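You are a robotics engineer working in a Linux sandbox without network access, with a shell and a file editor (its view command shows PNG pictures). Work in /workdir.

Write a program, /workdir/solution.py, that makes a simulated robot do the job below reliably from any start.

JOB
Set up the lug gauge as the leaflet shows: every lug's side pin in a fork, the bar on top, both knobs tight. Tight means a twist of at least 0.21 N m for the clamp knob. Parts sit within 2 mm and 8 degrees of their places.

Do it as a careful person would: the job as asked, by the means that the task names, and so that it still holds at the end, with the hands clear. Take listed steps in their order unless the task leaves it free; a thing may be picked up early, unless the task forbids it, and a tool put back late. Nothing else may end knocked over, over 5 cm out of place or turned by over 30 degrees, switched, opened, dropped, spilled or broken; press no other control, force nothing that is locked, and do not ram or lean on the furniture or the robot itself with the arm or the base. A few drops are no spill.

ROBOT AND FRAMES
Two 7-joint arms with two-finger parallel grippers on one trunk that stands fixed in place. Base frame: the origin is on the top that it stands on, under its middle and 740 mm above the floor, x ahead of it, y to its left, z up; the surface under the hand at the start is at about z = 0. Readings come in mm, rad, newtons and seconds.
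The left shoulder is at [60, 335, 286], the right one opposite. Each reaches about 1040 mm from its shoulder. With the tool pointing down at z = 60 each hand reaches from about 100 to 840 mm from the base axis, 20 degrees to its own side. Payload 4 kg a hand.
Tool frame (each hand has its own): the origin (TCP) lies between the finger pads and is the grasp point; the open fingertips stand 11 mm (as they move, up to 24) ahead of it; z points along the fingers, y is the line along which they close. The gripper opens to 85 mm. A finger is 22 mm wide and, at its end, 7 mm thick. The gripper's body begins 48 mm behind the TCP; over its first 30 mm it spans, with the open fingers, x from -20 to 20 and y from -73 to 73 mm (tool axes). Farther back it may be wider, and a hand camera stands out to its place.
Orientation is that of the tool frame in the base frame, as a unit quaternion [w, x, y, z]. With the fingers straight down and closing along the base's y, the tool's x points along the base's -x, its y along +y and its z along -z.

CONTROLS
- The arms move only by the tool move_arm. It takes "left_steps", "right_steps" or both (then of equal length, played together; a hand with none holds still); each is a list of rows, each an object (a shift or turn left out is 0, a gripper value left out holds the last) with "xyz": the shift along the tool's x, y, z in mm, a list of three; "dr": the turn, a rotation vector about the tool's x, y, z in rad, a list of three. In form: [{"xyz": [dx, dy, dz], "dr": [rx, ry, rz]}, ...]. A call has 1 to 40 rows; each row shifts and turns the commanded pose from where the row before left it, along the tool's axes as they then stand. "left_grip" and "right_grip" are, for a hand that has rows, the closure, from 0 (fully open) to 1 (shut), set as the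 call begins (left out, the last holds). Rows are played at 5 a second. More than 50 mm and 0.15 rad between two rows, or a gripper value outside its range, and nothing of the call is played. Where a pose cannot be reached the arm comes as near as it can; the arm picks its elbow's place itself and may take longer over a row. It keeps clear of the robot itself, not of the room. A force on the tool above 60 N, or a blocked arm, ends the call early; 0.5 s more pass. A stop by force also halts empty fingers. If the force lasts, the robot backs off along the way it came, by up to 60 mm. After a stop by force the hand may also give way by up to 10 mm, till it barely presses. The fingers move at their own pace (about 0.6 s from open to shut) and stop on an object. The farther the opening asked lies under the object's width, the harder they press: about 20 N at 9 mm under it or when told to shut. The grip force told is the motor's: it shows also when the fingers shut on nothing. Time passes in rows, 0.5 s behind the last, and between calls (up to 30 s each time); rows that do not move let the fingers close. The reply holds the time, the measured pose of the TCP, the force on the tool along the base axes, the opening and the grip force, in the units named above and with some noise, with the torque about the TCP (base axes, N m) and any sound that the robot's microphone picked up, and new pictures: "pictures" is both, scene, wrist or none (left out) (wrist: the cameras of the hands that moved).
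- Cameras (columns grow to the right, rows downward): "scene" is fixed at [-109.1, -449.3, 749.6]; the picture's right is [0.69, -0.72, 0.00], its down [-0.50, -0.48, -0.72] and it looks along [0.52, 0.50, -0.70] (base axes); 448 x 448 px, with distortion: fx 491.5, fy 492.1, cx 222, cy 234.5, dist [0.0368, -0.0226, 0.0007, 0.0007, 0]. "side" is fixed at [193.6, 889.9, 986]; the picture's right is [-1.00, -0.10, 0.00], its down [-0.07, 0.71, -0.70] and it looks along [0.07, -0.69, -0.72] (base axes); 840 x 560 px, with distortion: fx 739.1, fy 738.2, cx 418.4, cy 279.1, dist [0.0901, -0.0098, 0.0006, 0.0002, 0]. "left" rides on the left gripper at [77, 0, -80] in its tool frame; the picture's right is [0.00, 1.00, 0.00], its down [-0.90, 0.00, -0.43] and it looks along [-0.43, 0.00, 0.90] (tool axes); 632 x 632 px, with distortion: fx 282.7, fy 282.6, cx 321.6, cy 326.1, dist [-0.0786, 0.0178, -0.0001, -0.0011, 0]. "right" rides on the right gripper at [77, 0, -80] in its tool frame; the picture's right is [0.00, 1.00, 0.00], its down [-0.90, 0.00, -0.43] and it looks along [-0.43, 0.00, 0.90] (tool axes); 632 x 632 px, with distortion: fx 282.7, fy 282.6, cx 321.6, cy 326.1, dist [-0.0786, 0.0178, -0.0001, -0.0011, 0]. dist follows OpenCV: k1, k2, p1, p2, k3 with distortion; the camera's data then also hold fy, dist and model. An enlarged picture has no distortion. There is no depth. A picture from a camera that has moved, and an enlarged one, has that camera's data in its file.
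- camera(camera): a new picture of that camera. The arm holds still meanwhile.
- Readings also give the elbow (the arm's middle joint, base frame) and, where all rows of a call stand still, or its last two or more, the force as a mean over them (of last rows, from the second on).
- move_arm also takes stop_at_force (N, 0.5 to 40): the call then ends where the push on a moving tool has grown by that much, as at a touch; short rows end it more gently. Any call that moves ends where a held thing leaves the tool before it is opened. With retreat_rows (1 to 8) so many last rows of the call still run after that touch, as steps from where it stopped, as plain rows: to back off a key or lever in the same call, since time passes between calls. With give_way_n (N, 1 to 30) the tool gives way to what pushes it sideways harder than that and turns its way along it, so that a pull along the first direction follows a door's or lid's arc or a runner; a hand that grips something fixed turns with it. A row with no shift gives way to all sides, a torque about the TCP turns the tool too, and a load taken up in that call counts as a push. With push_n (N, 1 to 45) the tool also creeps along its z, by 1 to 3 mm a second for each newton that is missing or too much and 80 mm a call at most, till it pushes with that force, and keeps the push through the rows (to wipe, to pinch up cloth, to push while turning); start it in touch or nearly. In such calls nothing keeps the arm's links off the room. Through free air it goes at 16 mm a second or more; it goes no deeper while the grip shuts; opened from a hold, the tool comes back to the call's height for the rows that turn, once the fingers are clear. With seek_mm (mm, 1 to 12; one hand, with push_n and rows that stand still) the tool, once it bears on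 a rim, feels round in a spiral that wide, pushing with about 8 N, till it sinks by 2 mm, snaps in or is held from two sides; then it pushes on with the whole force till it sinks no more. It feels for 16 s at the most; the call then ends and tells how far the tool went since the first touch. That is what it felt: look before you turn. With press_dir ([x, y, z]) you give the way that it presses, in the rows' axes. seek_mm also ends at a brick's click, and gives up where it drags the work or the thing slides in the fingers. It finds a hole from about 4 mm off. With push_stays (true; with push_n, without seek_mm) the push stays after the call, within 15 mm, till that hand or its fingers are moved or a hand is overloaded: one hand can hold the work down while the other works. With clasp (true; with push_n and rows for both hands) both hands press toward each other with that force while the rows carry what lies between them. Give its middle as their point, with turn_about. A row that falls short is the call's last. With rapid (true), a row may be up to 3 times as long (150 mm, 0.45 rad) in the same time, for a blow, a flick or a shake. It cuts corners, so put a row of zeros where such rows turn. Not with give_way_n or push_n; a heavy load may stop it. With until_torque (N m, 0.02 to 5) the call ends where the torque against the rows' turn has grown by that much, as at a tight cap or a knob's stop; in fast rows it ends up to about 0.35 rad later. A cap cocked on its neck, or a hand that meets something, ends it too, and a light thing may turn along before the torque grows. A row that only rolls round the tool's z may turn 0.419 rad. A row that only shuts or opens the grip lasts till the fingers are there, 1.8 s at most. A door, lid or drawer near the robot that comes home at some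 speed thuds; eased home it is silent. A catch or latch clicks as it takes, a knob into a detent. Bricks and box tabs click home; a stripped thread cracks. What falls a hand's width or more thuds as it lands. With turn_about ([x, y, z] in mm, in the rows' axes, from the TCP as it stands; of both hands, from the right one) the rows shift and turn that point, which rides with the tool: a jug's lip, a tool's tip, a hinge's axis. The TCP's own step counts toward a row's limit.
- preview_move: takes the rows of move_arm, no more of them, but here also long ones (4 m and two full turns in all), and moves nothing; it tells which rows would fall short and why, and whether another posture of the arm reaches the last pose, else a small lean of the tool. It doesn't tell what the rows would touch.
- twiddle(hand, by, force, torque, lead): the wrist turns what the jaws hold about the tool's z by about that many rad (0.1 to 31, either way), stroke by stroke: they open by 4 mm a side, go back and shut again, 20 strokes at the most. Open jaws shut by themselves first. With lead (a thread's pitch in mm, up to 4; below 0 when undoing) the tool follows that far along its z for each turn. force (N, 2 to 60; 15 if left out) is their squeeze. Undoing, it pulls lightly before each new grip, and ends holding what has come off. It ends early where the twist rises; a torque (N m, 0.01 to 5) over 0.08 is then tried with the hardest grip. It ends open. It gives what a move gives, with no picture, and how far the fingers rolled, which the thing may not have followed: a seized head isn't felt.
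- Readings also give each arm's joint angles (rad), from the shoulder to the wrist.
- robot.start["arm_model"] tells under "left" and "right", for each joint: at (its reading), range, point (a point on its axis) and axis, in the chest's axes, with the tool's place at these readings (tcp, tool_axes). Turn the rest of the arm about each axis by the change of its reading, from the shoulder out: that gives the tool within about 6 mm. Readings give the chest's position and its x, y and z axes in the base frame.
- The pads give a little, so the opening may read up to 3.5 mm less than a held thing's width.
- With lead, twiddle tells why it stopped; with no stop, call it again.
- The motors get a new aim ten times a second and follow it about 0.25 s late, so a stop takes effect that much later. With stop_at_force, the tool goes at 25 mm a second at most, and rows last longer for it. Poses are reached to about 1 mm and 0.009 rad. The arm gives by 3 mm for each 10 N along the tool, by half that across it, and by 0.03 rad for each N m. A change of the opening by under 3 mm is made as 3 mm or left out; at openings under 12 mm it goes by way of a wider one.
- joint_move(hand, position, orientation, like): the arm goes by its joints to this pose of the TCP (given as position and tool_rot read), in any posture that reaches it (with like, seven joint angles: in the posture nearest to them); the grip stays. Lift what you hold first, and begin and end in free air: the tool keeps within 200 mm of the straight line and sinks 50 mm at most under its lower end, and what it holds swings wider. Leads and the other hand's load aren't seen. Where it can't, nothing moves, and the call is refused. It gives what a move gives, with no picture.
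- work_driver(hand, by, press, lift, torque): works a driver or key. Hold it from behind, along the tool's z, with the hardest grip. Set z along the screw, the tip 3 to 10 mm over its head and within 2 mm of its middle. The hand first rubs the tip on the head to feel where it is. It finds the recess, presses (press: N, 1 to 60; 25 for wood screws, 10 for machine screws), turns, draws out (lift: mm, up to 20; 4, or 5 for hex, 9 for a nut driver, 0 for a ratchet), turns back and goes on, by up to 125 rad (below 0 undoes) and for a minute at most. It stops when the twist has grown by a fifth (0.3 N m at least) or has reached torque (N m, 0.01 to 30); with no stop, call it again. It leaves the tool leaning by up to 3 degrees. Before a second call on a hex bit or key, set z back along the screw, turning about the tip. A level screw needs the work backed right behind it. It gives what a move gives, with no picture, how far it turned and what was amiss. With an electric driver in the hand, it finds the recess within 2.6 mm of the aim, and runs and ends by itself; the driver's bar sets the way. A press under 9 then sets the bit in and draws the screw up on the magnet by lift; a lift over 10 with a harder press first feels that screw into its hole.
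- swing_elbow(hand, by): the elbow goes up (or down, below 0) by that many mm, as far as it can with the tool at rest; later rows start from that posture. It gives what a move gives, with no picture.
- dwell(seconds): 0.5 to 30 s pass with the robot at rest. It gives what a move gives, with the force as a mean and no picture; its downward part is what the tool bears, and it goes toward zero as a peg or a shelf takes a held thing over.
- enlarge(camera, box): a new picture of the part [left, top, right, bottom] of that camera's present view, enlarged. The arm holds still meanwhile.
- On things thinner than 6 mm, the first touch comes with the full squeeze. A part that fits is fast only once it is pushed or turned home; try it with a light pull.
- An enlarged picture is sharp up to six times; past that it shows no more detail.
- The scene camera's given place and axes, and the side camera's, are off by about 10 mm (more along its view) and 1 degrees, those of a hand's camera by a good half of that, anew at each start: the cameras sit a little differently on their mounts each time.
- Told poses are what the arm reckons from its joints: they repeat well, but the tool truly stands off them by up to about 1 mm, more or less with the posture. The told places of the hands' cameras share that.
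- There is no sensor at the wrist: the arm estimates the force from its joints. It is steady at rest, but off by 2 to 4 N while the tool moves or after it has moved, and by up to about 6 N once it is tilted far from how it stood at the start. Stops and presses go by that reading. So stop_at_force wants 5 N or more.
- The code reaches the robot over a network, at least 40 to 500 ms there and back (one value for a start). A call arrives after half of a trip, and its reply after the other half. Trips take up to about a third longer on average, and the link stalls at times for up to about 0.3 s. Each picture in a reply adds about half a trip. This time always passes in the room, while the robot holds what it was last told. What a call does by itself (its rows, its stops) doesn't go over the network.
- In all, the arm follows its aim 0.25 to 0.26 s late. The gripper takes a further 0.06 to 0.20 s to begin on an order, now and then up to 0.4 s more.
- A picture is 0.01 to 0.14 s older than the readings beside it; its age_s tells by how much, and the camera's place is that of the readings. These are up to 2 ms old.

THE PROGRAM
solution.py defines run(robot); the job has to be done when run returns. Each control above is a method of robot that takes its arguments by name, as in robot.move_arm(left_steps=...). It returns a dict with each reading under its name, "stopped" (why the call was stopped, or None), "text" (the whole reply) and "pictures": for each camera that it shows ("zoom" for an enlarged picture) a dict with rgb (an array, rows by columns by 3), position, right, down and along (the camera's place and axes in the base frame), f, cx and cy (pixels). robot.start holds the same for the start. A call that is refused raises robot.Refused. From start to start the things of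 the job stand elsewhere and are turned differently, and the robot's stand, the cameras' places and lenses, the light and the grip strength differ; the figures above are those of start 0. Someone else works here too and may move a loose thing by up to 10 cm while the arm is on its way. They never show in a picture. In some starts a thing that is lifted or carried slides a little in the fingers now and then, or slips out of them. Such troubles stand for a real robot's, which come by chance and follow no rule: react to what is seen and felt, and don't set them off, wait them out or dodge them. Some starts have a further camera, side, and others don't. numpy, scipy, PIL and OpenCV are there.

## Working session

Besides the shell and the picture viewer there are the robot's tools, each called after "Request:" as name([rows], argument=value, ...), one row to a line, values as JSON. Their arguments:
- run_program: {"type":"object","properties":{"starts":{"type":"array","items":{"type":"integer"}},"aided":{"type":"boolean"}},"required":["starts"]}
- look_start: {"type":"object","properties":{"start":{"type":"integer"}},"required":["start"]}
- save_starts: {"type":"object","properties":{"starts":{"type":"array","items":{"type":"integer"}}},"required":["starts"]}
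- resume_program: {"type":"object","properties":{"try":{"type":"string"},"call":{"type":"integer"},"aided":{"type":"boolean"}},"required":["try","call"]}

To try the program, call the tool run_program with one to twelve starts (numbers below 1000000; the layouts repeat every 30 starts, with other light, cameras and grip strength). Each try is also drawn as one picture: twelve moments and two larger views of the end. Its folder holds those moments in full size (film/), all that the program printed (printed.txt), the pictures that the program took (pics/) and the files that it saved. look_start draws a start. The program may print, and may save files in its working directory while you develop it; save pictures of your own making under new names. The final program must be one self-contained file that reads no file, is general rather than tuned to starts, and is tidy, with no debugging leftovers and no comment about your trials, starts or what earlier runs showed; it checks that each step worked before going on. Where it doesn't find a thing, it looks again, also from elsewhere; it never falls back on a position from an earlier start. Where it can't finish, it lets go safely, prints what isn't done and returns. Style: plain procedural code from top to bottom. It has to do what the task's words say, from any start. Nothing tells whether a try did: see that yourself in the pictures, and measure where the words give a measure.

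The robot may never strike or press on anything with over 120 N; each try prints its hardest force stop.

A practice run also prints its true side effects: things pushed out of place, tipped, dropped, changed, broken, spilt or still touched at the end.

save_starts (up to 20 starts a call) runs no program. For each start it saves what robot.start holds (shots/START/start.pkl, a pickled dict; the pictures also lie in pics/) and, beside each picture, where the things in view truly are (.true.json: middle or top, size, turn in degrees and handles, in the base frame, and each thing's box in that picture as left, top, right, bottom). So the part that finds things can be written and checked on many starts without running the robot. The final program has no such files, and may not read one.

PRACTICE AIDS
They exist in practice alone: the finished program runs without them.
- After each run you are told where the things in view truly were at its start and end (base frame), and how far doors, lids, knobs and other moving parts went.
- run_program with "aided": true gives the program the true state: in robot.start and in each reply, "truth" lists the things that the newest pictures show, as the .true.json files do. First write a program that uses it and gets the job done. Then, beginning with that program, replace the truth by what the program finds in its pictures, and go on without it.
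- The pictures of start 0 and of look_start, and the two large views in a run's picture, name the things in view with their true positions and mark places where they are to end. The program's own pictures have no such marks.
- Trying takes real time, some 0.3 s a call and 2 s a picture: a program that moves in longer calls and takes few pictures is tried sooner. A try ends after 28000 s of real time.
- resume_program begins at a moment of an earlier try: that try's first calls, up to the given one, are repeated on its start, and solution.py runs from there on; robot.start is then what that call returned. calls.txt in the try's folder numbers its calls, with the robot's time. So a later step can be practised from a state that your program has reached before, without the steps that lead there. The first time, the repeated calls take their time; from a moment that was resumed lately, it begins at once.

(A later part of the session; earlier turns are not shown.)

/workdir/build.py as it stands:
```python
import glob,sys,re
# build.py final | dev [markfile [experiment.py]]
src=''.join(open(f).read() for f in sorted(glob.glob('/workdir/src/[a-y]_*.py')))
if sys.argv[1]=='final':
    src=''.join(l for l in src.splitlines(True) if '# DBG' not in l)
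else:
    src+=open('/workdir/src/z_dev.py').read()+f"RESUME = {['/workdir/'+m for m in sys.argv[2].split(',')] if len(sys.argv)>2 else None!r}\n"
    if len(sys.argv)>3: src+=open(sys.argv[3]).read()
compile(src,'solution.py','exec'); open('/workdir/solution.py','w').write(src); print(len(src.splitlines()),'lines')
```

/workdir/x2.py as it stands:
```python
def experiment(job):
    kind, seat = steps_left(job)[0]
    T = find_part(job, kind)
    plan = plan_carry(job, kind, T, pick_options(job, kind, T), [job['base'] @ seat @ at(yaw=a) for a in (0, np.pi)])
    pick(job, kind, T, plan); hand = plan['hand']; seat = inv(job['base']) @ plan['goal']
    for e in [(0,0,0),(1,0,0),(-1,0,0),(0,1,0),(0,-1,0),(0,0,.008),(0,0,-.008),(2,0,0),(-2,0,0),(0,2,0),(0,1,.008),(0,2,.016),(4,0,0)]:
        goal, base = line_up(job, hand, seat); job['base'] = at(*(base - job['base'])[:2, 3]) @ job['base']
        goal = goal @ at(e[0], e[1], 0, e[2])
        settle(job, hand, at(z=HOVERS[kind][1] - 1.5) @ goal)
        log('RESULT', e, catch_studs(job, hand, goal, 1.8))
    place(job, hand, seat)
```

```bash
cd /workdir && cat src/d_find.py src/e_arm.py src/z_dev.py
```

```text
# ---------------------------------------------------------------- finding things

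def shows(view, point):
    u = pixels(view, put(inv(view['cam']), [point]))[0]
    return (u > 0).all() and (u < view['size']).all()


@lru_cache
def rests(kind):
    """The rotations in which a part can lie on a level surface, the upright one first."""
    model = MODELS[kind]
    cells = grid(*np.linspace(model['corners'].min(0), model['corners'].max(0), 24).T)
    centre, hull, downs = cells[gap_to(model, cells) < 0.01].mean(0), ConvexHull(model['corners']), [np.array([0, 0, -1])]
    for corners, plane in zip(hull.simplices, hull.equations):
        weights = np.linalg.lstsq((model['corners'][corners] - centre).T, plane[:3], rcond=None)[0]
        if weights.min() > -1e-3 and max(np.dot(downs, plane[:3])) < 0.95:
            downs.append(plane[:3])
    return [Rotation.align_vectors([[0, 0, -1]], [down])[0].as_matrix() for down in downs]


def locate(kind, views, centre, reach=12, tilts=(0,), finest=0.15, covers=()):
    """The place of a thing whose middle is near centre, and the share of its edges that show there."""
    model = MODELS[kind]
    small = model['radius'] < 30
    res = 1.0 if small else 2.0
    if kind == 'knob':
        turns = orientations(15, 30, tilts, 12)
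    elif small:
        turns = orientations(15, 360, tilts, 18)
    else:
        turns = orientations(5 if kind in BLOCK_SIDE else 2, 180, tilts, 10)
    guesses = [T for _, T in search(kind, views, centre, reach, res, turns, np.arange(-12, 13, 2 * res),
                                    1 + 2 * len(tilts), (3 * res, 0.3 if small else 0.1))]
    if kind in ('red', 'white', 'base'):
        guesses += [T @ at(yaw=np.pi) for T in guesses]
    spread = [3, 3, 3, 0.3, 0.3, 0.3]
    fits = [fit_pose(kind, views, T, spread, [res, 0.6 * res, max(finest, 0.4)], covers) for T in guesses]
    T = max(fits, key=lambda f: f[1])[0]
    if kind == 'bar':
        # Its outline says little about where it lies lengthwise, and its holes repeat.
        fits = [fit_pose(kind, views, T @ at(x), spread, [1.2, 0.6], covers) for x in range(-72, 73, 4)]
        T = max(fits, key=lambda f: f[1])[0]
    return fit_pose(kind, views, T, spread, [max(finest, s) for s in (0.4, 0.25, 0.15)], covers)


def locate_tumbled(kind, views, centre):
    """Like locate, but by inner edges too, for a part that may lie on any of its sides."""
    model, guesses = MODELS[kind], []
    shifts = grid(np.arange(-15, 16, 1.5), np.arange(-15, 16, 1.5), np.arange(-10, 11, 2.5))
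    for rest in rests(kind):
        for R in orientations(12 if model['radius'] < 30 else 3) @ rest:
            T = frame(R, centre - R @ model['mid'])
            scores = sum(shift_scores(model, v, inv(v['cam']) @ T, shifts @ v['cam'][:3, :3]) for v in views)
            guesses.append((scores.max(), at(*shifts[scores.argmax()]) @ T))
    spread = [3, 3, 3, 0.3, 0.3, 0.3]
    guesses.sort(key=lambda g: -g[0])
    T, _ = max((fit_pose(kind, views, T, spread, [1.2, 0.8, 0.6, 0.4]) for _, T in guesses[:25]), key=lambda f: f[1])
    return fit_pose(kind, views, T, spread, [0.4, 0.25, 0.15])


def lug_colour(views, T):
    """Whether the lug at T is gold or black; their shapes differ only in the side pin's side."""
    P, tones = put(T, np.vstack([grid((-3, 0, 3), (-3, 0, 3), (3, 8)), grid((7, 10, 13), (-3, 0, 3), [1.2])])), []
    for view in views:
        col, row = np.clip(pixels(view, put(inv(view['cam']), P)), 0, view['size'] - 1).astype(int).T
        tones += list(tone_of('gold', view['img'])[row, col])
    return 'gold' if np.median(tones) > 0.55 else 'black'


def sight(kind, views, areas, doubt):
    """Likely places of a kind of thing, best first; an area is (centre, reach, how many to try, what covers it)."""
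    model, found = MODELS[kind], []
    small = model['radius'] < 30
    turns = orientations(360 if kind == 'knob' else 30) if small else orientations(10 if kind in BLOCK_SIDE else 2, 180)
    for centre, reach, count, covers in areas:
        for score, T in search(kind, views, centre, reach, 2 if small else 3, turns, [0], count,
                               (min(0.8 * model['radius'], 25), np.pi), covers, doubt):
            seeing = [v for v in views if shows(v, middle(kind, T))]
            if score > 0.12 and seeing:
                T, share = locate(kind, seeing, middle(kind, T), 8, (0, 15) if kind in BLOCK_SIDE else (0,), 0.5)
                found.append((T, share - doubt(middle(kind, T)[None])[0]))
    found.sort(key=lambda f: -f[1])
    log('  shares', kind, [round(f[1], 2) for f in found[:6]])  # DBG
    places = [T for T, merit in found if merit > 0]
    return [T for k, T in enumerate(places) if all(norm(middle(kind, T) - middle(kind, U)) > 18 for U in places[:k])]


# ---------------------------------------------------------------- arms and their cameras

HANDS = {'left': 1, 'right': -1}
TRAVEL_Z = 130.0
FULL_WIDTH = 85.2


class Trouble(Exception):
    """A step did not work."""


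def other(hand):
    return 'right' if hand == 'left' else 'left'


def upright(x, y, z, way=0.0):
    """The tool pointing down, with its camera toward the bearing way."""
    return at(x, y, z, way) @ np.diag([1.0, -1, -1, 1])


def tool_of(job, hand):
    w, x, y, z = job['now'][hand + '_tool_rot']
    return frame(Rotation.from_quat([x, y, z, w]).as_matrix(), job['now'][hand + '_position'])


def shoulder(hand):
    return np.array([60.0, 335.0 * HANDS[hand], 286.0])


def reach_of(hand, T):
    """The line from the shoulder to the wrist."""
    return T[:3, 3] - 309.5 * T[:3, 2] - shoulder(hand)


def twist_of(hand, T):
    """How far the camera is turned from facing outward, which is about what the last joint has to give."""
    way = bearing(reach_of(hand, T))
    swing = np.cross(T[:3, 2], [0, 0, -1])
    level = turn(swing / (norm(swing) + 1e-9) * np.arccos(np.clip(-T[2, 2], -1, 1)))
    return wrap(bearing(level @ T[:3, 0]) - way)


def strain(hand, T):
    """How awkward this pose of the tool is for the arm; infinite where it is out of reach."""
    reach, twist, lean = reach_of(hand, T), abs(twist_of(hand, T)), np.pi - tilt_of(T)
    room = norm((put(T, [[77, 0, -80], [20, 0, -200]]) - shoulder(other(hand)))[:, :2], axis=1).min()
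    if norm(reach) < 250 or norm(reach[:2]) > 712 or twist > 2.75 or lean > 0.96 or room < 100:
        return np.inf
    stretch = max(0, 275 - norm(reach)) / 25 + max(0, norm(reach) - 620) / 30 + max(0, 160 - room) / 15
    stretch += max(0, -HANDS[hand] * reach[1] - 540) / 20
    return stretch + 1.5 * max(0, twist - 1.7) + 2 * lean ** 2


def between(A, B):
    """Poses on the straight way from A to B, a row apart, without A."""
    shift, spin = B[:3, 3] - A[:3, 3], rotvec(inv(A) @ B)
    count = int(max(norm(shift) / 46, norm(spin) / 0.14)) + 1
    return [frame(A[:3, :3] @ turn(spin * t), A[:3, 3] + shift * t) for t in np.arange(1, count + 1) / count]


def path(hand, A, B, twist=None):
    """Poses from A on to B that keep off the arm's own foot and within the last joint's range."""
    start = twist_of(hand, A)
    if twist is not None:
        start = twist + wrap(start - twist)
    spin = twist_of(hand, B) - start + wrap(bearing(reach_of(hand, B)) - bearing(reach_of(hand, A)))
    lean = rotvec((turn([0, 0, spin]) @ A[:3, :3]).T @ B[:3, :3])
    least = min(norm(reach_of(hand, A)[:2]), norm(reach_of(hand, B)[:2]), 260)
    poses = [A]
    for t in np.linspace(0, 1, int(max(norm(B[:3, 3] - A[:3, 3]) / 35, (abs(spin) + norm(lean)) / 0.13)) + 2)[1:]:
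        T = frame(turn([0, 0, spin * t]) @ A[:3, :3] @ turn(lean * t), A[:3, 3] + t * (B[:3, 3] - A[:3, 3]))
        out = reach_of(hand, T)[:2]
        T[:2, 3] += out * max(0, least / norm(out) - 1)
        poses += between(poses[-1], T)
    return poses[1:]


def route(job, hand, stops):
    """Poses from the hand's present aim through the stops."""
    poses = [job['aim'][hand]]
    twist = -HANDS[hand] * job['now'][hand + '_joint angles'][6]
    for B in stops:
        poses += path(hand, poses[-1], B, twist if len(poses) == 1 else None)
    return poses


def overhead(A, B):
    """The stops on the way from A to B over everything on the table."""
    return [at(z=TRAVEL_Z - T[2, 3]) @ T for T in (A, B) if T[2, 3] < TRAVEL_Z - 8] + [B]


def rows_of(poses):
    return [{'xyz': D[:3, 3].tolist(), 'dr': rotvec(D).tolist()} for D in (inv(a) @ b for a, b in zip(poses, poses[1:]))]


def reachable(job, hand, stops):
    poses = route(job, hand, stops)
    rows = rows_of([poses[k] for k in np.unique(np.linspace(0, len(poses) - 1, 40).round().astype(int))])
    reply = job['robot'].preview_move(**{hand + '_steps': rows})
    if 'every row is in reach' not in reply['text']: log('preview', reply['text'][:600])  # DBG
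    return 'every row is in reach' in reply['text']


def play(job, paths, width=None, **options):
    """Moves the hands through their poses, with the fingers going to width; tells why it stopped, if it did."""
    rows = {hand: rows_of(poses) for hand, poses in paths.items()}
    count = max(map(len, rows.values())) + 1
    if width is not None:
        options.update({hand + '_grip': float(np.clip(1 - width / FULL_WIDTH, 0, 1)) for hand in paths})
    for k in range(0, count, 40):
        steps = {hand + '_steps': (r + [{}] * count)[k:min(count, k + 40)] for hand, r in rows.items()}
        job['now'] = job['robot'].move_arm(**steps, **options)
        if job['now']['stopped']:
            log('STOP', job['now']['stopped'], job['now']['time_s'])  # DBG
            break
    for hand, poses in paths.items():
        lost = job['now']['stopped'] or not is_near(poses[-1], tool_of(job, hand), 6, 0.06)
        job['aim'][hand] = tool_of(job, hand) if lost else poses[-1]
    return job['now']['stopped']


def move(job, hand, stops, width=None):
    """Through the stops in free air. The readings, which scatter round the commanded pose, then correct the aim."""
    stopped = play(job, {hand: route(job, hand, stops)}, width)
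    T, off = tool_of(job, hand), inv(stops[-1]) @ tool_of(job, hand)
    if stopped or not is_near(stops[-1], T, 6, 0.06):
        log('MISS', ypr(stops[-1]), off[:3, 3], rotvec(off), job['now'][hand + '_joint angles'], job['now']['text'][-500:])  # DBG
        raise Trouble(stopped or 'the arm fell short of its aim')
    nearer = stops[-1] @ step_of(np.r_[0.3 * off[:3, 3], 0.2 * rotvec(off)])
    job['aim'][hand] = nearer if is_near(stops[-1], T, 2.5, 0.02) else T


def travel(job, hand, goal, width=None):
    move(job, hand, overhead(job['aim'][hand], goal), width)


def settle(job, hand, goal):
    """Goes to a goal close by, and again while the tool stands too far beside it."""
    for _ in range(4):
        move(job, hand, [goal])
        off = inv(goal) @ tool_of(job, hand)
        log('  settle', off[:3, 3], (rotvec(off) * 1000).round())  # DBG
        if norm(off[:2, 3]) < 0.65 and abs(rotvec(off)[2]) < 0.005:
            break


def press_on(job, hand, goal, force=10):
    """Straight on to the goal or till a touch, and eases off there; returns how far (mm) the tool lacked."""
    way = goal[:3, 3] - job['aim'][hand][:3, 3]
    way /= norm(way)
    stopped = play(job, {hand: route(job, hand, [goal])}, stop_at_force=force)
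    lack = (goal[:3, 3] - tool_of(job, hand)[:3, 3]) @ way
    e = inv(goal) @ tool_of(job, hand)  # DBG
    log('  press', e[:3, 3], (rotvec(e) * 1000).round(), job['now'][hand + '_wrist_force'])  # DBG
    if not stopped and lack > 1.5:
        play(job, {hand: [goal, at(*(0.5 - lack) * way) @ goal]})
    return lack


def feel_in(job, hand, goal, force):
    """Presses down and feels round for the way in; returns how far (mm) the tool then stands above the goal."""
    down = -job['aim'][hand][2, :3]
    now = job['now'] = job['robot'].move_arm(**{hand + '_steps': [{}] * 3}, push_n=force, seek_mm=3, press_dir=down.tolist())
    job['aim'][hand] = tool_of(job, hand)
    e = inv(goal) @ tool_of(job, hand)  # DBG
    log('  feel', e[:3, 3], (rotvec(e) * 1000).round(), job['now'][hand + '_wrist_force'], job['now']['stopped'], [l for l in job['now']['text'].split('\n') if not l.startswith(('left_', 'right_', 'chest'))])  # DBG
    if not now['stopped']:
        # The arm still strains toward where it felt last; make it rest where it stands.
        job['now'] = job['robot'].joint_move(hand=hand, position=now[hand + '_position'],
                                             orientation=now[hand + '_tool_rot'], like=now[hand + '_joint angles'])
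    return (tool_of(job, hand) - goal)[2, 3]


def fingers(job, hand, width):
    play(job, {hand: [job['aim'][hand]] * 3}, width)


def raise_elbow(job, hand):
    if abs(job['now'][hand + '_joint angles'][2]) > 0.4:
        job['now'] = job['robot'].swing_elbow(hand=hand, by=200)


def parking(hand):
    return upright(360, 600 * HANDS[hand], 260)


def take_turn(job, hand):
    """Makes room for this hand to work."""
    idle = other(hand)
    if norm((tool_of(job, idle) - parking(idle))[:3, 3]) > 20:
        travel(job, idle, parking(idle))
    job['hand'] = hand
    raise_elbow(job, hand)


def told_place(pic):
    return frame(np.c_[pic['right'], pic['down'], pic['along']], pic['position'])


def view_of(job, hand, pic):
    told = told_place(pic)
    return make_view(pic, told @ job['skew'][hand], told @ inv(job['mount'][hand]), job['now'][hand + '_width'])


def enlarged(job, hand, box):
    return view_of(job, hand, job['robot'].enlarge(camera=hand, box=[int(b) for b in box])['pictures']['zoom'])


def picture(job, hand, point, radius):
    """An enlarged view of what lies within radius (mm) of the point."""
    lens = job['lens'][hand]
    C = put(inv(tool_of(job, hand) @ job['mount'][hand] @ job['skew'][hand]), point)
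    r2 = (C[0] ** 2 + C[1] ** 2) / C[2] ** 2
    u = C[:2] / C[2] * (1 + lens['dist'][0] * r2 + lens['dist'][1] * r2 ** 2) * lens['f'] + [lens['cx'], lens['cy']]
    size = lens['rgb'].shape[0]
    half = int(np.clip(radius * lens['f'] / C[2], size / 12 + 1, size / 2 - 1))
    u = np.clip(u, half, size - half).astype(int)
    return enlarged(job, hand, [u[0] - half, u[1] - half, u[0] + half, u[1] + half])


def look_twice(job, centre, radius):
    """Close views from two sides of what lies within radius (mm) of centre; none if no hand gets there."""
    options = []
    for hand in HANDS:
        spot = upright(*centre[:2], 170 if radius > 120 else TRAVEL_Z, bearing(centre - shoulder(hand)))
        for x, y in grid(range(-90, 91, 30), (0, 40, -40)):
            stops = [spot @ at(x - 27, y + 55 * side) for side in (-1, 1)]
            cost = max(strain(hand, T) for T in stops) + np.hypot(x, y) / 25 + 0.7 * (hand != job['hand'])
            options += [(cost, hand, stops)] * int(cost < np.inf)
    for _, hand, stops in sorted(options, key=lambda option: option[0])[:10]:
        take_turn(job, hand)
        if reachable(job, hand, overhead(job['aim'][hand], stops[0]) + stops[1:]):
            views = []
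            for T in stops:
                travel(job, hand, T, FULL_WIDTH)
                views.append(picture(job, hand, centre, radius))
            return views
    return []


import pickle, time, traceback
cv2.setNumThreads(1)
np.set_printoptions(precision=2, suppress=True, linewidth=200)
DEV = {'calls': 0, 'n': 0, 'ims': []}
def log(*a):
    with open('log.txt', 'a') as f: print(*a, file=f)
def ypr(T): return np.r_[T[:3, 3], np.degrees(bearing(T[:, 0])), np.degrees(tilt_of(T))].round(1)
def dbg(name, views, things):
    for v in views:
        im = v['rgb'][..., ::-1].copy()
        for kind, T in things:
            T = inv(v['cam']) @ T; m = MODELS[kind]; i = seen_edges(m, v, T, v['covers'])
            for u in pixels(v, put(T, m['P'][i])): cv2.circle(im, tuple((u * 16).round().astype(int)), 12, (0, 255, 0), -1, cv2.LINE_AA, 4)
        DEV['n'] += 1
        cv2.imwrite(f"d{DEV['n']:03d}_{name}_{things[0][0]}.jpg", im)
        pickle.dump({'png': cv2.imencode('.png', v['rgb'])[1], 'f': v['f'], 'cx': v['c'][0], 'cy': v['c'][1], 'cam': v['cam'], 'tool': v['tool'], 'width': v['width'], 'things': things},
                    open(f"d{DEV['n']:03d}_{name}_{things[0][0]}.pkl", 'wb'))
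def mark(job, name, **more):
    log('mark', name, DEV['calls'], 'd', DEV['n'])
    pickle.dump(({k: v for k, v in job.items() if k != 'robot'}, more), open(f"mark{DEV['calls']}.pkl", 'wb'))
class Counting:
    def __init__(self, robot): self._r = robot
    def __getattr__(self, k):
        a = getattr(self._r, k)
        if k in ('start', 'Refused'): return a
        def call(**kw):
            DEV['calls'] += 1
            return a(**kw)
        return call
def resume_persist(job):
    real = take_stock
    def once(job): globals()['take_stock'] = real
    globals()['take_stock'] = once
    persist(job)
_run = run
def run(robot):
    t = time.time()
    try:
        if RESUME:
            name = min(RESUME, key=lambda m: abs(pickle.load(open(m, 'rb'))[0]['now']['time_s'] - robot.start['time_s'])); log(name, robot.start['time_s'])
            job, more = pickle.load(open(name, 'rb')); job['robot'] = Counting(robot); DEV['calls'] = int(name.split('mark')[-1][:-4])
            (globals().get('experiment') or resume_persist)(job, **more)
        else:
            _run(Counting(robot))
    except SystemExit:
        pass
    except Exception:
        log(traceback.format_exc()); print(traceback.format_exc()[-300:])
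    log('END', DEV['calls'], 'calls', round(time.time() - t), 's real', round(time.process_time()), 's cpu')
```

```bash
cd /workdir && cat src/f_survey.py src/g_plan.py; python build.py dev runs/026_start37/mark197.pkl,runs/026_start58/mark194.pkl,runs/024_start44/mark207.pkl x2.py
```

```text
# ---------------------------------------------------------------- calibration and survey

def straighten(pic):
    """The picture without lens distortion."""
    def matrix(fy):
        return np.array([[pic['f'], 0, pic['cx']], [0, fy, pic['cy']], [0, 0, 1]])
    rgb = cv2.undistort(pic['rgb'], matrix(pic.get('fy', pic['f'])), np.array(pic['dist']), None, matrix(pic['f']))
    return dict(pic, rgb=rgb)


def pad_terms(views, first):
    """Terms that lay the finger pads on the views; x[first:first + 6] moves the camera on its mount."""
    return [(PADS[side], v, lambda x, T=inv(v['cam']) @ v['tool'] @ at(0, side * v['width'] / 2, tip_z(v['width'])):
             inv(step_of(x[first:first + 6])) @ T, ()) for v in views for side in PADS]


def skew_camera(job, hand, x, views):
    job['skew'][hand] = job['skew'][hand] @ step_of(x)
    for view in views:
        view['cam'] = view['cam'] @ step_of(x)


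def calibrate_on_fingers(job):
    """Finds how each hand's camera truly sits, from its own fingers open and nearly shut."""
    views = {hand: [view_of(job, hand, straighten(job['lens'][hand]))] for hand in HANDS}
    play(job, {hand: [job['aim'][hand]] * 4 for hand in HANDS}, 21)
    shifts = grid(np.arange(-18, 19), np.arange(-18, 19), np.arange(-32, 33, 2))
    spread = [8, 8, 12, 0.012, 0.012, 0.012]
    for hand in HANDS:
        views[hand].append(picture(job, hand, put(tool_of(job, hand), [0, 0, 5]), 32))
        terms = pad_terms(views[hand], 0)
        scores = sum(shift_scores(pad, view, pose(np.zeros(6)), -shifts) for pad, view, pose, _ in terms)
        fits = []
        for _ in range(6):
            best = shifts[scores.argmax()]
            scores[norm(shifts - best, axis=1) < 2.5] = -1
            fits.append(fit(terms, np.r_[best, 0, 0, 0], spread, [0.7, 0.4, 0.25]))
        x, share = fit(terms, max(fits, key=lambda f: f[1])[0], spread, [0.2, 0.12, 0.12])
        log('fingers', hand, x[:3], np.degrees(x[3:]), share)  # DBG
        skew_camera(job, hand, x, views[hand])
    return views


def calibrate_on_board(job, finger_views, views):
    """Refines the cameras' places together with the board and the base, which lie level."""
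    terms = []
    for k, hand in enumerate(HANDS):
        terms += pad_terms(finger_views[hand], 6 * k)
        for view in views[hand]:
            for j, kind in ((12, 'board'), (15, 'base')):
                def pose(x, k=k, j=j, cam=view['cam'], T=job[kind]):
                    return inv(cam @ step_of(x[6 * k:6 * k + 6])) @ T @ at(x[j], x[j + 1], x[18], x[j + 2])
                covers = [(MODELS['base'], job['base'], 0.0)] if kind == 'board' else []
                terms.append((MODELS[kind], view, pose, view['covers'] + covers))
    spread = 2 * [3, 3, 3, 0.02, 0.02, 0.02] + 2 * [5, 5, 0.05] + [3]
    x, share = fit(terms, np.zeros(19), spread, [1.5, 1, 0.6, 0.4, 0.25, 0.15, 0.15])
    log('board cal', x, share)  # DBG
    for k, hand in enumerate(HANDS):
        skew_camera(job, hand, x[6 * k:6 * k + 6], views[hand])
    for j, kind in ((12, 'board'), (15, 'base')):
        job[kind] = job[kind] @ at(x[j], x[j + 1], x[18], x[j + 2])


def overview(job, round_):
    """Views of the whole table from both hands; each round looks from other places."""
    x, y = [(310, 0), (270, 50), (370, -50), (230, -30)][round_ % 4]
    views = {hand: [] for hand in HANDS}
    for hand in HANDS:
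        if tool_of(job, hand)[2, 3] < 250:
            play(job, {hand: route(job, hand, [at(z=200 - tool_of(job, hand)[2, 3]) @ tool_of(job, hand)])})
        raise_elbow(job, hand)
    for station in (500, 290, 80):
        goals = {'left': upright(x, y + station, 320), 'right': upright(x, y + station - 420, 320)}
        play(job, {hand: route(job, hand, [goals[hand]]) for hand in HANDS}, FULL_WIDTH)
        for hand in HANDS:
            size = job['lens'][hand]['rgb'].shape[0]
            views[hand].append(enlarged(job, hand, [size / 6, 0, size * 5 / 6, size * 2 / 3]))
    return views


def level_guesses(kind, views, centre, z):
    """Rough places for the board or the base, lying level with its origin at the height z."""
    found = search(kind, views, centre, 330, 4, orientations(3, 180), [0], 2, (20, np.pi))
    return [at(*T[:2, 3], z, bearing(T[:, 0]) + flip) for flip in (0, np.pi) for _, T in found]


def fit_level(kind, views, guesses, sigmas, parts=()):
    """The best level place for the board or the base; parts on it are fitted along."""
    fits = []
    for T in guesses:
        shift, share = fit_group([(kind, T)] + [(k, T @ seat) for k, seat in parts], views, T,
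                                 [5, 5, 1.5, 1e-4, 1e-4, 0.1], sigmas)
        fits.append((shift @ T, share))
    T, share = max(fits, key=lambda f: f[1])
    log(kind, ypr(T), [round(f[1], 2) for f in fits])  # DBG
    if share < 0.26:
        raise Trouble(f'the {kind} was not found')
    return T


def study_base(job):
    """Fixes the base's place by a close look, and also the way it faces as long as it is bare."""
    views = look_twice(job, job['base'][:3, 3], 165)
    guesses = [job['base'] @ at(x, y) for x, y in grid((-2.5, 2.5), (-3, 0, 3))]
    T = fit_level('base', views, guesses, [2, 1.3, 0.8, 0.5], job['placed'])
    job['base'] = fit_level('base', views, [T] if job['placed'] else [T, T @ at(yaw=np.pi)], [0.5, 0.3, 0.2], job['placed'])
    dbg('base', views, [('base', job['base'])])  # DBG


def on_base(job):
    """The base and the parts that have been set, as (kind, place)."""
    return [('base', job['base'])] + [(kind, job['base'] @ seat) for kind, seat in job['placed']]


def in_seats(job, kind, P):
    """Which of the points lie where a part of this kind has been set."""
    return np.any([norm((P - middle(k, T))[:, :2], axis=1) < 9 * (k == kind) for k, T in on_base(job)], axis=0)


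def doubt(job, kind, P):
    """What speaks against a loose part at each point: far off the board, on the leaflet, in the robot or the base."""
    Q = put(inv(job['board']), P) * [1, 1, 0]
    barred = (norm(P[:, :2], axis=1) < 100) | ((np.abs(Q[:, 0]) < 300) & (Q[:, 1] > 165)) | in_seats(job, kind, P)
    barred |= (np.abs(put(inv(job['base']), P) - [0, 0, -16]) < [144, 35, 16]).all(1)
    return barred + 0.002 * np.maximum(0, gap_to(BOARD_SLAB, Q) - 60)


def survey(job):
    """Looks over the table for the board, the base and the parts that are still to be set."""
    by_hand = overview(job, job['surveys'])
    job['surveys'] += 1
    views, coarse = by_hand['left'] + by_hand['right'], [3, 2, 1.2, 0.7]
    if job['finger_views']:
        job['board'] = fit_level('board', views, level_guesses('board', views, (320, 50, 10 + MODELS['board']['mid'][2]), 10), coarse)
    x, y, level = job['board'][:3, 3]
    guesses = level_guesses('base', views, (x, y, level + 32), level + 16)
    if job['placed']:
        guesses = [T for T in [job['base']] + guesses if T[:, 0] @ job['base'][:, 0] > 0]
    job['base'] = fit_level('base', views, guesses, coarse, job['placed'])
    if job['finger_views']:
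        calibrate_on_board(job, job['finger_views'], by_hand)
        job['finger_views'] = None
    study_base(job)
    for kind in dict(steps_left(job)):
        count, z = {'red': (2, 8), 'white': (4, 8), 'bar': (3, 14)}.get(kind, (14, 7))
        covers = [(BOARD_PADS, job['board'], 0.0), (MODELS['base'], job['base'], 0.0)] if kind == 'white' else []
        areas = [((x, y, level + z), 520, count, covers)]
        if job['surveys'] > 1:
            areas.append((put(job['base'], [0, 0, 14]), 165, count // 2, ()))
        job['loose'][kind] = sight(kind, views, areas, lambda P: doubt(job, kind, P))
        log('survey', kind, [middle(kind, T).round().astype(int).tolist() for T in job['loose'][kind][:5]])  # DBG


# ---------------------------------------------------------------- choosing a grasp

def hold(axis, centre, width, spare, depths, slides, cost=0.0):
    """Two faces to grip: the fingers close along axis, open by spare, and reach past centre by a depth."""
    return {'axis': np.array(axis, float), 'centre': np.array(centre, float), 'width': width,
            'open': width + spare, 'depths': depths, 'slides': slides, 'cost': cost}


LUG_HOLDS = [hold((1, 0, 0), (0, 0, 8), 10, 7, (3.3, 2.2, 5, 0.5), (0, 2.5, -2.5, 5, -5, 8, -8)),
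             hold((0, 1, 0), (14, 0, 1.2), 11, 7, (4, 2, 6), (0, 3, -3, 6, -6), 6.0)]
BLOCK_HOLDS = [hold((0, 1, 0), (0, 0, 6), 49, spare, (3.5, 1), (0, 10, -10, 20, -20, 30, -30), cost)
               for spare, cost in ((12, 0.0), (6, 1.5))]
HOLDS = {'gold': LUG_HOLDS, 'black': LUG_HOLDS, 'red': BLOCK_HOLDS, 'white': BLOCK_HOLDS,
         'bar': [hold((0, 1, 0), (0, 0, 5), 18, spare, (3, 1), (0, 12, -12), cost) for spare, cost in ((10, 0.0), (6, 1.5))],
         'knob': [hold((np.cos(a), np.sin(a), 0), (0, 0, 10), 28.8, 10, (4, 2), (0,))
                  for a in np.radians(np.arange(15, 180, 30))]}
PITCHES = np.radians([0, 7, -7] + [k * a for a in range(15, 181, 15) for k in (1, -1)])
ROLLS = np.radians([0, 6, -6, 12, -12])
# The table, and the room that the leaflet may take behind the board, in the board's frame.
SURROUNDS = make_body([box(-900, 900, -600, 600, -60, -10),
                       np.array([[x, y, z] for x in (-310, 310) for y, z in ((150, -10), (345, 265), (400, -10))])])


@lru_cache
def gripper(width):
    above = [box(-20, 20, -45, 45, -78, -48), lathe(0, 0, [(45, -78), (45, -200)], 8), box(45, 100, -24, 24, -120, -62)]
    return make_model(finger_solids(width) + above, spacing=3)


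def clearance(width, T, obstacles):
    """The least gap (mm, up to 5) between the gripper at T and the obstacles (body, place)."""
    hand, least = gripper(width), 5.0
    points = put(T, hand['P'])
    for body, place in obstacles:
        P = put(inv(place), points)
        P = P[((P > body['corners'].min(0) - 5) & (P < body['corners'].max(0) + 5)).all(1)]
        if len(P):
            least = min(least, gap_to(body, P).min(), gap_to(hand, put(inv(T) @ place, body['corners'])).min())
    return least


def obstacles_of(job, taken):
    """All that stands about, as (body, place), but for the one part of the kind that is being taken."""
    loose = [(kind, T) for kind, found in job['loose'].items() for T in found[:max(0, missing(job, kind) - (kind == taken))]]
    return [(SURROUNDS, job['board']), (MODELS['board'], job['board'])] + [(MODELS[k], T) for k, T in on_base(job) + loose]


def free_places(job, kind, R):
    """Roomy places on the bare board for a part that rests turned by R, at any yaw, where both hands reach well."""
    model, board = MODELS[kind], job['board']
    centre, eye = board[:3, 3], put(board, [0, 0, 1e5])
    bare = shadow(BOARD_SLAB, board, eye, centre, 250, 2)
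    for body, place in [(BOARD_PADS, board)] + obstacles_of(job, kind)[2:]:
        bare *= 1 - shadow(body, place, eye, centre, 250, 2)
    room = 2 * cv2.distanceTransform(bare.astype(np.uint8), cv2.DIST_L2, 3)
    rest = frame(R, -R @ model['mid'])
    spots = put(board, grid(range(-285, 286, 15), range(-120, 121, 10), [-put(rest, model['corners'])[:, 2].min()]))
    places = []
    for yaw in bearing(board[:, 0]) + np.arange(12) * np.pi / 6:
        outline = put(at(yaw=yaw) @ rest, model['P'][::3])
        u = ((spots[:, None] + outline - centre)[..., :2] / 2 + 250).astype(int)
        gaps = np.minimum(room[u[..., 1], u[..., 0]].min(1), min(40, 900 / model['radius'] + 8))
        merits = gaps - 0.03 * norm(spots[:, :2] - [340, 0], axis=1)
        places += [(merits[k], at(*spots[k], yaw) @ rest) for k in np.argsort(-merits)[:2] if gaps[k] > 5]
    return [place for merit, place in places if merit > max(m for m, _ in places) - 6]


def grasps(kind, T):
    """Ways to grip a part that lies at T. The pads undo a roll as they shut, so 'shut' may differ from 'come'."""
    for way in HOLDS[kind]:
        for y in (way['axis'], -way['axis']):
            level = frame(np.c_[np.cross(y, [0, 0, -1]), y, [0, 0, -1]], way['centre'])
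            for pitch, roll in grid(PITCHES, ROLLS):
                shut = level @ step_of([0, 0, 0, 0, pitch, 0])
                come = shut @ step_of([0, 0, 0, roll, 0, 0])
                if (T @ come)[2, 2] > -0.57:
                    continue
                for depth in way['depths']:
                    for slide in way['slides']:
                        back = at(slide, 0, depth - tip_z(way['width']))
                        cost = way['cost'] + 4 * min(abs(pitch), 0.5) + 22 * abs(roll) + 0.1 * abs(slide)
                        cost += 1.2 * (way['depths'][0] - depth if depth <= way['depths'][0] else 0.5)
                        yield {'way': way, 'come': come @ back, 'shut': shut @ back, 'pitch': pitch, 'cost': cost}


def pick_options(job, kind, T):
    """(cost, hand, grasp) for each grasp of the part at T that a hand can take, the cheapest first."""
    options = [(grasp['cost'] + strain(hand, T @ grasp['come']) + 0.7 * (hand != job['hand']), hand, grasp)
               for grasp in grasps(kind, T) for hand in HANDS]
    return sorted((option for option in options if option[0] < np.inf), key=lambda option: option[0])


def crowding(job, width, tool, obstacles):
    """The cost of having the open fingers close to things; it grows with each setback."""
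    gap = clearance(width, tool, obstacles)
    return np.inf if gap < 0.7 else 1.5 * (1 + job['wary']) * max(0, min(2.2 + job['wary'], 5) - gap)


def plan_carry(job, kind, T, options, goals):
    """The best hand and grasp to take a part from T to one of the goals, or None."""
    obstacles, plans = obstacles_of(job, kind), []
    for cost, hand, grasp in options:
        if len(plans) > 5 and cost > sorted(p['cost'] for p in plans)[5]:
            break
        width = grasp['way']['open']
        if 'crowding' not in grasp:
            grasp['crowding'] = crowding(job, width, T @ grasp['come'], obstacles + [(MODELS[kind], T)])
        if grasp['crowding'] < np.inf:
            ease, k = min((strain(hand, goal @ grasp['shut']), k) for k, goal in enumerate(goals))
            if ease < np.inf:
                cost += ease + grasp['crowding'] + crowding(job, width, goals[k] @ grasp['shut'], obstacles)
                cost += min(crowding(job, grasp['way']['width'], goals[k] @ grasp['shut'], obstacles), 2.5)
                plans += [dict(grasp, cost=cost, hand=hand, goal=goals[k])] * int(cost < np.inf)
    for plan in sorted(plans, key=lambda p: p['cost'])[:12]:
        hand, pick, drop = plan['hand'], T @ plan['come'], plan['goal'] @ plan['shut']
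        take_turn(job, hand)
        if reachable(job, hand, overhead(tool_of(job, hand), pick) + overhead(pick, drop)):
            log('plan', hand, round(plan['cost'], 1), 'pitch', round(np.degrees(plan['pitch'])), 'tcp', plan['come'][:3, 3], 'open', plan['way']['open'],  # DBG
                'twist', round(twist_of(hand, pick), 2), round(twist_of(hand, drop), 2), 'span', norm(reach_of(hand, pick)).round())  # DBG
            return plan
    return None


def plan_aside(job, kind, T, options):
    """A carry that sets the part down where and how it is easier to take again, or None."""
    tips = [turn(np.multiply(axis, a)) for a in (0.45, -0.45, 0.62, -0.62) for axis in ((1, 0, 0), (0, 1, 0))]
    sides = {'knob': [turn([np.pi / 2, 0, 0]) @ turn([0, 0, a]) for a in np.radians(np.arange(15, 360, 30))],
             **{lug: [turn([0, -np.pi / 2, 0]), turn([side * np.pi / 2, 0, 0])] for lug, side in LUG_SIDE.items()}}
    for R in [np.eye(3)] + tips + (sides.get(kind, []) if tilt_of(T) > 1.8 else []):
        goals = free_places(job, kind, R)
        plan = plan_carry(job, kind, T, options, goals) if goals else None
        if plan:
            return plan
    return None
1557 lines
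```

Request:
resume_program(try="026_start37", call=197)

```text
start 37: the program ran to its end; ended at 838 s after 157 calls; force stops 0; side effects: none; picture: runs/027_start37/film.png
truly, at the start (base frame, mm): gauge base middle [335.0, 130.0, 42.0], turned -90.0 degrees; plated lug middle [403.0, 331.0, 22.0], turned -45.0 degrees; plated lug middle [322.0, 335.0, 22.0], turned -160.0 degrees; plated lug middle [259.0, 295.0, 18.0], turned 178.0 degrees; nest block middle [208.0, 223.0, 20.0], turned -148.0 degrees; plated lug middle [419.0, -60.0, 18.0], turned 91.0 degrees; plated lug middle [354.0, -77.0, 22.0], turned -165.0 degrees; plated lug middle [255.0, 4.0, 18.0], turned -139.0 degrees; nest block middle [183.0, -6.0, 20.0], turned 102.0 degrees; gauge bar middle [422.0, 130.0, 23.0], turned -90.0 degrees; clamp knob middle [259.0, 363.0, 18.0], turned 126.0 degrees; clamp knob middle [323.0, -240.0, 8.0], turned 95.0 degrees; gauge leaflet middle [572.0, 96.0, 133.0], turned -90.0 degrees; gauge kit board middle [310.0, 130.0, 9.0], turned -90.0 degrees; white tray middle [555.0, 680.0, 15.0], turned -90.0 degrees; yellow cloth middle [319.0, -402.0, 18.0], its own corners [[252.0, -336.0, 1.0], [216.0, -421.0, 21.0], [420.0, -431.0, 3.0], [354.0, -300.0, 1.0]], 34% lying open
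truly, at the end (base frame, mm): gauge base middle [336.0, 130.0, 42.0], turned -90.0 degrees; plated lug middle [337.0, 218.0, 46.0], turned 180.0 degrees; plated lug middle [337.0, 185.0, 46.0], turned 180.0 degrees; plated lug middle [337.0, 153.0, 46.0], turned -180.0 degrees; nest block middle [334.0, 185.0, 36.0], turned -90.0 degrees; plated lug middle [337.0, 109.0, 46.0], turned -180.0 degrees; plated lug middle [337.0, 76.0, 46.0], turned 180.0 degrees; plated lug middle [337.0, 42.0, 46.0], turned -180.0 degrees; nest block middle [334.0, 75.0, 36.0], turned -90.0 degrees; gauge bar middle [345.0, 130.0, 55.0], turned -90.0 degrees; clamp knob middle [260.0, 363.0, 18.0], turned 126.0 degrees; clamp knob middle [323.0, -240.0, 8.0], turned 95.0 degrees; gauge kit board middle [311.0, 130.0, 9.0], turned -90.0 degrees; gauge leaflet middle [572.0, 96.0, 133.0], turned -90.0 degrees; white tray middle [555.0, 680.0, 15.0], turned -90.0 degrees
```

```bash
cd /workdir && grep -E "catch|RESULT|lack|press|seated|TROUBLE|STOP|grip|feel" runs/027_start37/log.txt | cut -c1-200
```

```text
  press [0.3  0.22 0.2 ] [-1. -3.  0.] [-0.9, -1.3, 1.2]
grip 17.9 21.6 [-1.4, -1.7, 0.7]
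  catch 3.5 [-5.18 -5.32] 0.67 [-0.7, 0.3, -1.0] [3. 3. 0.]
  catch 6.5 [ -8.34 -10.84] 0.65 [-1.7, -0.8, -1.9] [ 5. -0.  0.]
RESULT (0, 0, 0) True
  catch 3.5 [-5.41 -5.61] 0.63 [-3.0, -2.4, -2.7] [1. 1. 4.]
  catch 6.5 [-9.87 -8.33] 0.66 [-2.2, -2.0, -0.7] [2. 4. 4.]
RESULT (1, 0, 0) True
  catch 3.5 [-6.23 -3.95] 0.68 [-1.7, 1.5, -1.1] [ 4. -2.  3.]
  catch 6.5 [-10.52  -6.5 ] 0.69 [-1.3, 0.7, -0.9] [4. 3. 3.]
RESULT (-1, 0, 0) True
  catch 3.5 [-4.01 -5.72] 0.66 [-3.6, -1.8, -0.7] [ 7.  2. -1.]
  catch 6.5 [-8.53 -8.8 ] 0.65 [-5.0, -1.3, -0.9] [ 7. -1.  1.]
RESULT (0, 1, 0) True
  catch 3.5 [-5.88 -5.16] 0.69 [-0.8, 0.1, 0.4] [-0.  2. -4.]
  catch 6.5 [-9.08 -7.95] 0.66 [0.5, -0.8, -2.4] [-0.  0. -3.]
RESULT (0, -1, 0) True
  catch 3.5 [-4.24 -5.83] 0.68 [-3.2, -1.0, -1.4] [ 5. -5. -0.]
  catch 6.5 [-9.14 -8.61] 0.67 [-3.7, -1.5, -1.3] [ 4. -1.  3.]
RESULT (0, 0, 0.008) True
  catch 3.5 [-4.34 -5.86] 0.68 [-1.6, 0.2, -1.6] [1. 0. 3.]
  catch 6.5 [ -7.73 -10.53] 0.69 [-2.5, -0.2, -1.2] [ 4. -1.  5.]
RESULT (0, 0, -0.008) True
  catch 3.5 [-4.07 -4.88] 0.63 [-1.1, -3.6, -0.6] [ 9.  3. -1.]
  catch 6.5 [-8.1  -7.63] 0.7 [-3.0, -2.7, -1.0] [ 9. -1. -0.]
RESULT (2, 0, 0) True
  catch 3.5 [-5.68 -2.63] 0.68 [-0.7, 3.3, 0.6] [ 7.  6. -0.]
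  catch 6.5 [-9.32 -6.77] 0.72 [-0.9, 2.4, -1.5] [ 4.  3. -2.]
RESULT (-2, 0, 0) True
  catch 3.5 [-1.24 -5.68] 0.64 [-4.0, -1.4, 0.5] [ 1. -2. -1.]
  catch 6.5 [ -0.11 -12.39] 0.69 [-3.3, -3.3, -0.1] [ 2. -1. -3.]
RESULT (0, 2, 0) False
  catch 3.5 [-7.39  0.76] 0.7 [0.3, -3.6, 0.1] [3. 2. 5.]
RESULT (0, 1, 0.008) False
  catch 3.5 [-6.9  -0.43] 0.68 [-1.0, -2.0, -2.0] [4. 3. 3.]
  catch 6.5 [-13.15   0.5 ] 0.75 [-0.2, -1.4, 0.8] [ 5. -0.  6.]
RESULT (0, 2, 0.016) False
  catch 3.5 [0.25 0.66] 0.77 [-1.6, -0.6, 6.8] [ 1.  1. -0.]
RESULT (4, 0, 0) False
  catch 3.5 [-0.05 -4.68] 0.72 [-2.9, -0.6, 0.4] [ 2. -0.  1.]
  catch 6.5 [-3.33 -8.21] 0.72 [-3.4, 1.1, -0.2] [ 1. -1.  1.]
STOP stopped in row 2 (right hand): the force on the tool changed by as much as was asked; the commanded pose now lies on the row's line, as far along as the tool got 813.8
  press [ -0.46   0.01 -10.52] [-0.  5.  1.] [-1.7, -0.4, 1.2]
lack 10.53
STOP stopped in row 2 (right hand): the force on the tool changed by as much as was asked; the commanded pose now lies on the row's line, as far along as the tool got 815.2
  press [-0.73 -0.21 -9.81] [1. 4. 1.] [-0.6, -0.8, -0.1]
lack 9.84
  feel [-0.45 -1.26  1.16] [-8. 22. 12.] [-2.0, -0.3, 7.7] None ['time_s: 833.3', "right joints allow a turn about the tool's z of: [4.363, -3.316]", 'the right tool went since the first touch: [-0.5,
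lack -1.07
seated [-0.09  0.13  0.69] [ 0.02 -0.   -0.19] 0.72
```

Request:
resume_program(try="026_start58", call=194)

```text
start 58: the program ran to its end; ended at 753 s after 159 calls; force stops 0; side effects: none; picture: runs/028_start58/film.png
truly, at the start (base frame, mm): gauge base middle [338.0, 44.0, 42.0], turned -90.0 degrees; plated lug middle [390.0, 248.0, 22.0], turned 166.0 degrees; plated lug middle [326.0, 249.0, 22.0], turned -160.0 degrees; plated lug middle [273.0, 200.0, 18.0], turned -106.0 degrees; nest block middle [200.0, 190.0, 20.0], turned -81.0 degrees; plated lug middle [388.0, -161.0, 22.0], turned -166.0 degrees; plated lug middle [439.0, -169.0, 18.0], turned -67.0 degrees; plated lug middle [277.0, -128.0, 18.0], turned 170.0 degrees; nest block middle [202.0, -117.0, 20.0], turned 92.0 degrees; gauge bar middle [425.0, 44.0, 23.0], turned -90.0 degrees; clamp knob middle [376.0, 302.0, 18.0], turned 107.0 degrees; clamp knob middle [421.0, -254.0, 18.0], turned 116.0 degrees; gauge leaflet middle [578.0, 5.0, 133.0], turned -90.0 degrees; gauge kit board middle [313.0, 44.0, 9.0], turned -90.0 degrees; yellow cloth middle [319.0, -502.0, 18.0], its own corners [[252.0, -436.0, 1.0], [216.0, -521.0, 21.0], [419.0, -531.0, 3.0], [354.0, -400.0, 1.0]], 34% lying open; white tray middle [555.0, 580.0, 15.0], turned -90.0 degrees
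truly, at the end (base frame, mm): gauge base middle [338.0, 44.0, 42.0], turned -90.0 degrees; plated lug middle [340.0, 98.0, 46.0], turned 180.0 degrees; plated lug middle [339.0, 66.0, 46.0], turned 179.0 degrees; plated lug middle [340.0, 131.0, 46.0], turned 180.0 degrees; nest block middle [336.0, 99.0, 36.0], turned -90.0 degrees; plated lug middle [338.0, 22.0, 46.0], turned 179.0 degrees; plated lug middle [338.0, -44.0, 46.0], turned 180.0 degrees; plated lug middle [338.0, -11.0, 46.0], turned 180.0 degrees; nest block middle [336.0, -11.0, 36.0], turned -90.0 degrees; gauge bar middle [348.0, 43.0, 55.0], turned -90.0 degrees; clamp knob middle [377.0, 301.0, 18.0], turned 107.0 degrees; clamp knob middle [421.0, -255.0, 18.0], turned 116.0 degrees; gauge kit board middle [313.0, 44.0, 9.0], turned -90.0 degrees; gauge leaflet middle [578.0, 5.0, 133.0], turned -90.0 degrees; yellow cloth middle [319.0, -502.0, 18.0], its own corners [[252.0, -436.0, 1.0], [216.0, -521.0, 21.0], [419.0, -531.0, 3.0], [354.0, -400.0, 1.0]], 34% lying open
```

Request:
resume_program(try="024_start44", call=207)

```text
start 44: the program ran to its end; ended at 817 s after 170 calls; force stops 0; side effects: none; picture: runs/029_start44/film.png
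truly, at the start (base frame, mm): gauge base middle [320.0, 140.0, 42.0], turned -90.0 degrees; plated lug middle [372.0, 345.0, 22.0], turned 166.0 degrees; plated lug middle [310.0, 313.0, 21.0], turned 162.0 degrees; plated lug middle [247.0, 345.0, 22.0], turned 174.0 degrees; nest block middle [179.0, 292.0, 20.0], turned 176.0 degrees; plated lug middle [335.0, -42.0, 19.0], turned 120.0 degrees; plated lug middle [283.0, -55.0, 22.0], turned -84.0 degrees; plated lug middle [418.0, -59.0, 18.0], turned -87.0 degrees; nest block middle [200.0, 3.0, 20.0], turned 53.0 degrees; gauge bar middle [407.0, 140.0, 23.0], turned -90.0 degrees; clamp knob middle [349.0, 451.0, 18.0], turned -62.0 degrees; clamp knob middle [308.0, -232.0, 8.0], turned -111.0 degrees; gauge leaflet middle [571.0, 117.0, 133.0], turned -89.0 degrees; gauge kit board middle [295.0, 140.0, 9.0], turned -90.0 degrees; white tray middle [555.0, 680.0, 15.0], turned -90.0 degrees
truly, at the end (base frame, mm): gauge base middle [321.0, 140.0, 42.0], turned -90.0 degrees; plated lug middle [322.0, 227.0, 46.0], turned -180.0 degrees; plated lug middle [322.0, 195.0, 46.0], turned 179.0 degrees; plated lug middle [321.0, 162.0, 46.0], turned 180.0 degrees; nest block middle [319.0, 195.0, 36.0], turned -90.0 degrees; plated lug middle [322.0, 51.0, 46.0], turned 180.0 degrees; plated lug middle [322.0, 85.0, 46.0], turned -180.0 degrees; plated lug middle [321.0, 118.0, 46.0], turned -180.0 degrees; nest block middle [319.0, 85.0, 36.0], turned -90.0 degrees; gauge bar middle [330.0, 139.0, 55.0], turned -90.0 degrees; clamp knob middle [349.0, 451.0, 18.0], turned -62.0 degrees; clamp knob middle [308.0, -232.0, 8.0], turned -111.0 degrees; gauge kit board middle [296.0, 140.0, 9.0], turned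 -90.0 degrees; gauge leaflet middle [571.0, 117.0, 133.0], turned -89.0 degrees; yellow cloth middle [319.0, -402.0, 18.0], its own corners [[252.0, -336.0, 1.0], [216.0, -421.0, 21.0], [419.0, -431.0, 3.0], [354.0, -300.0, 1.0]], 34% lying open
```

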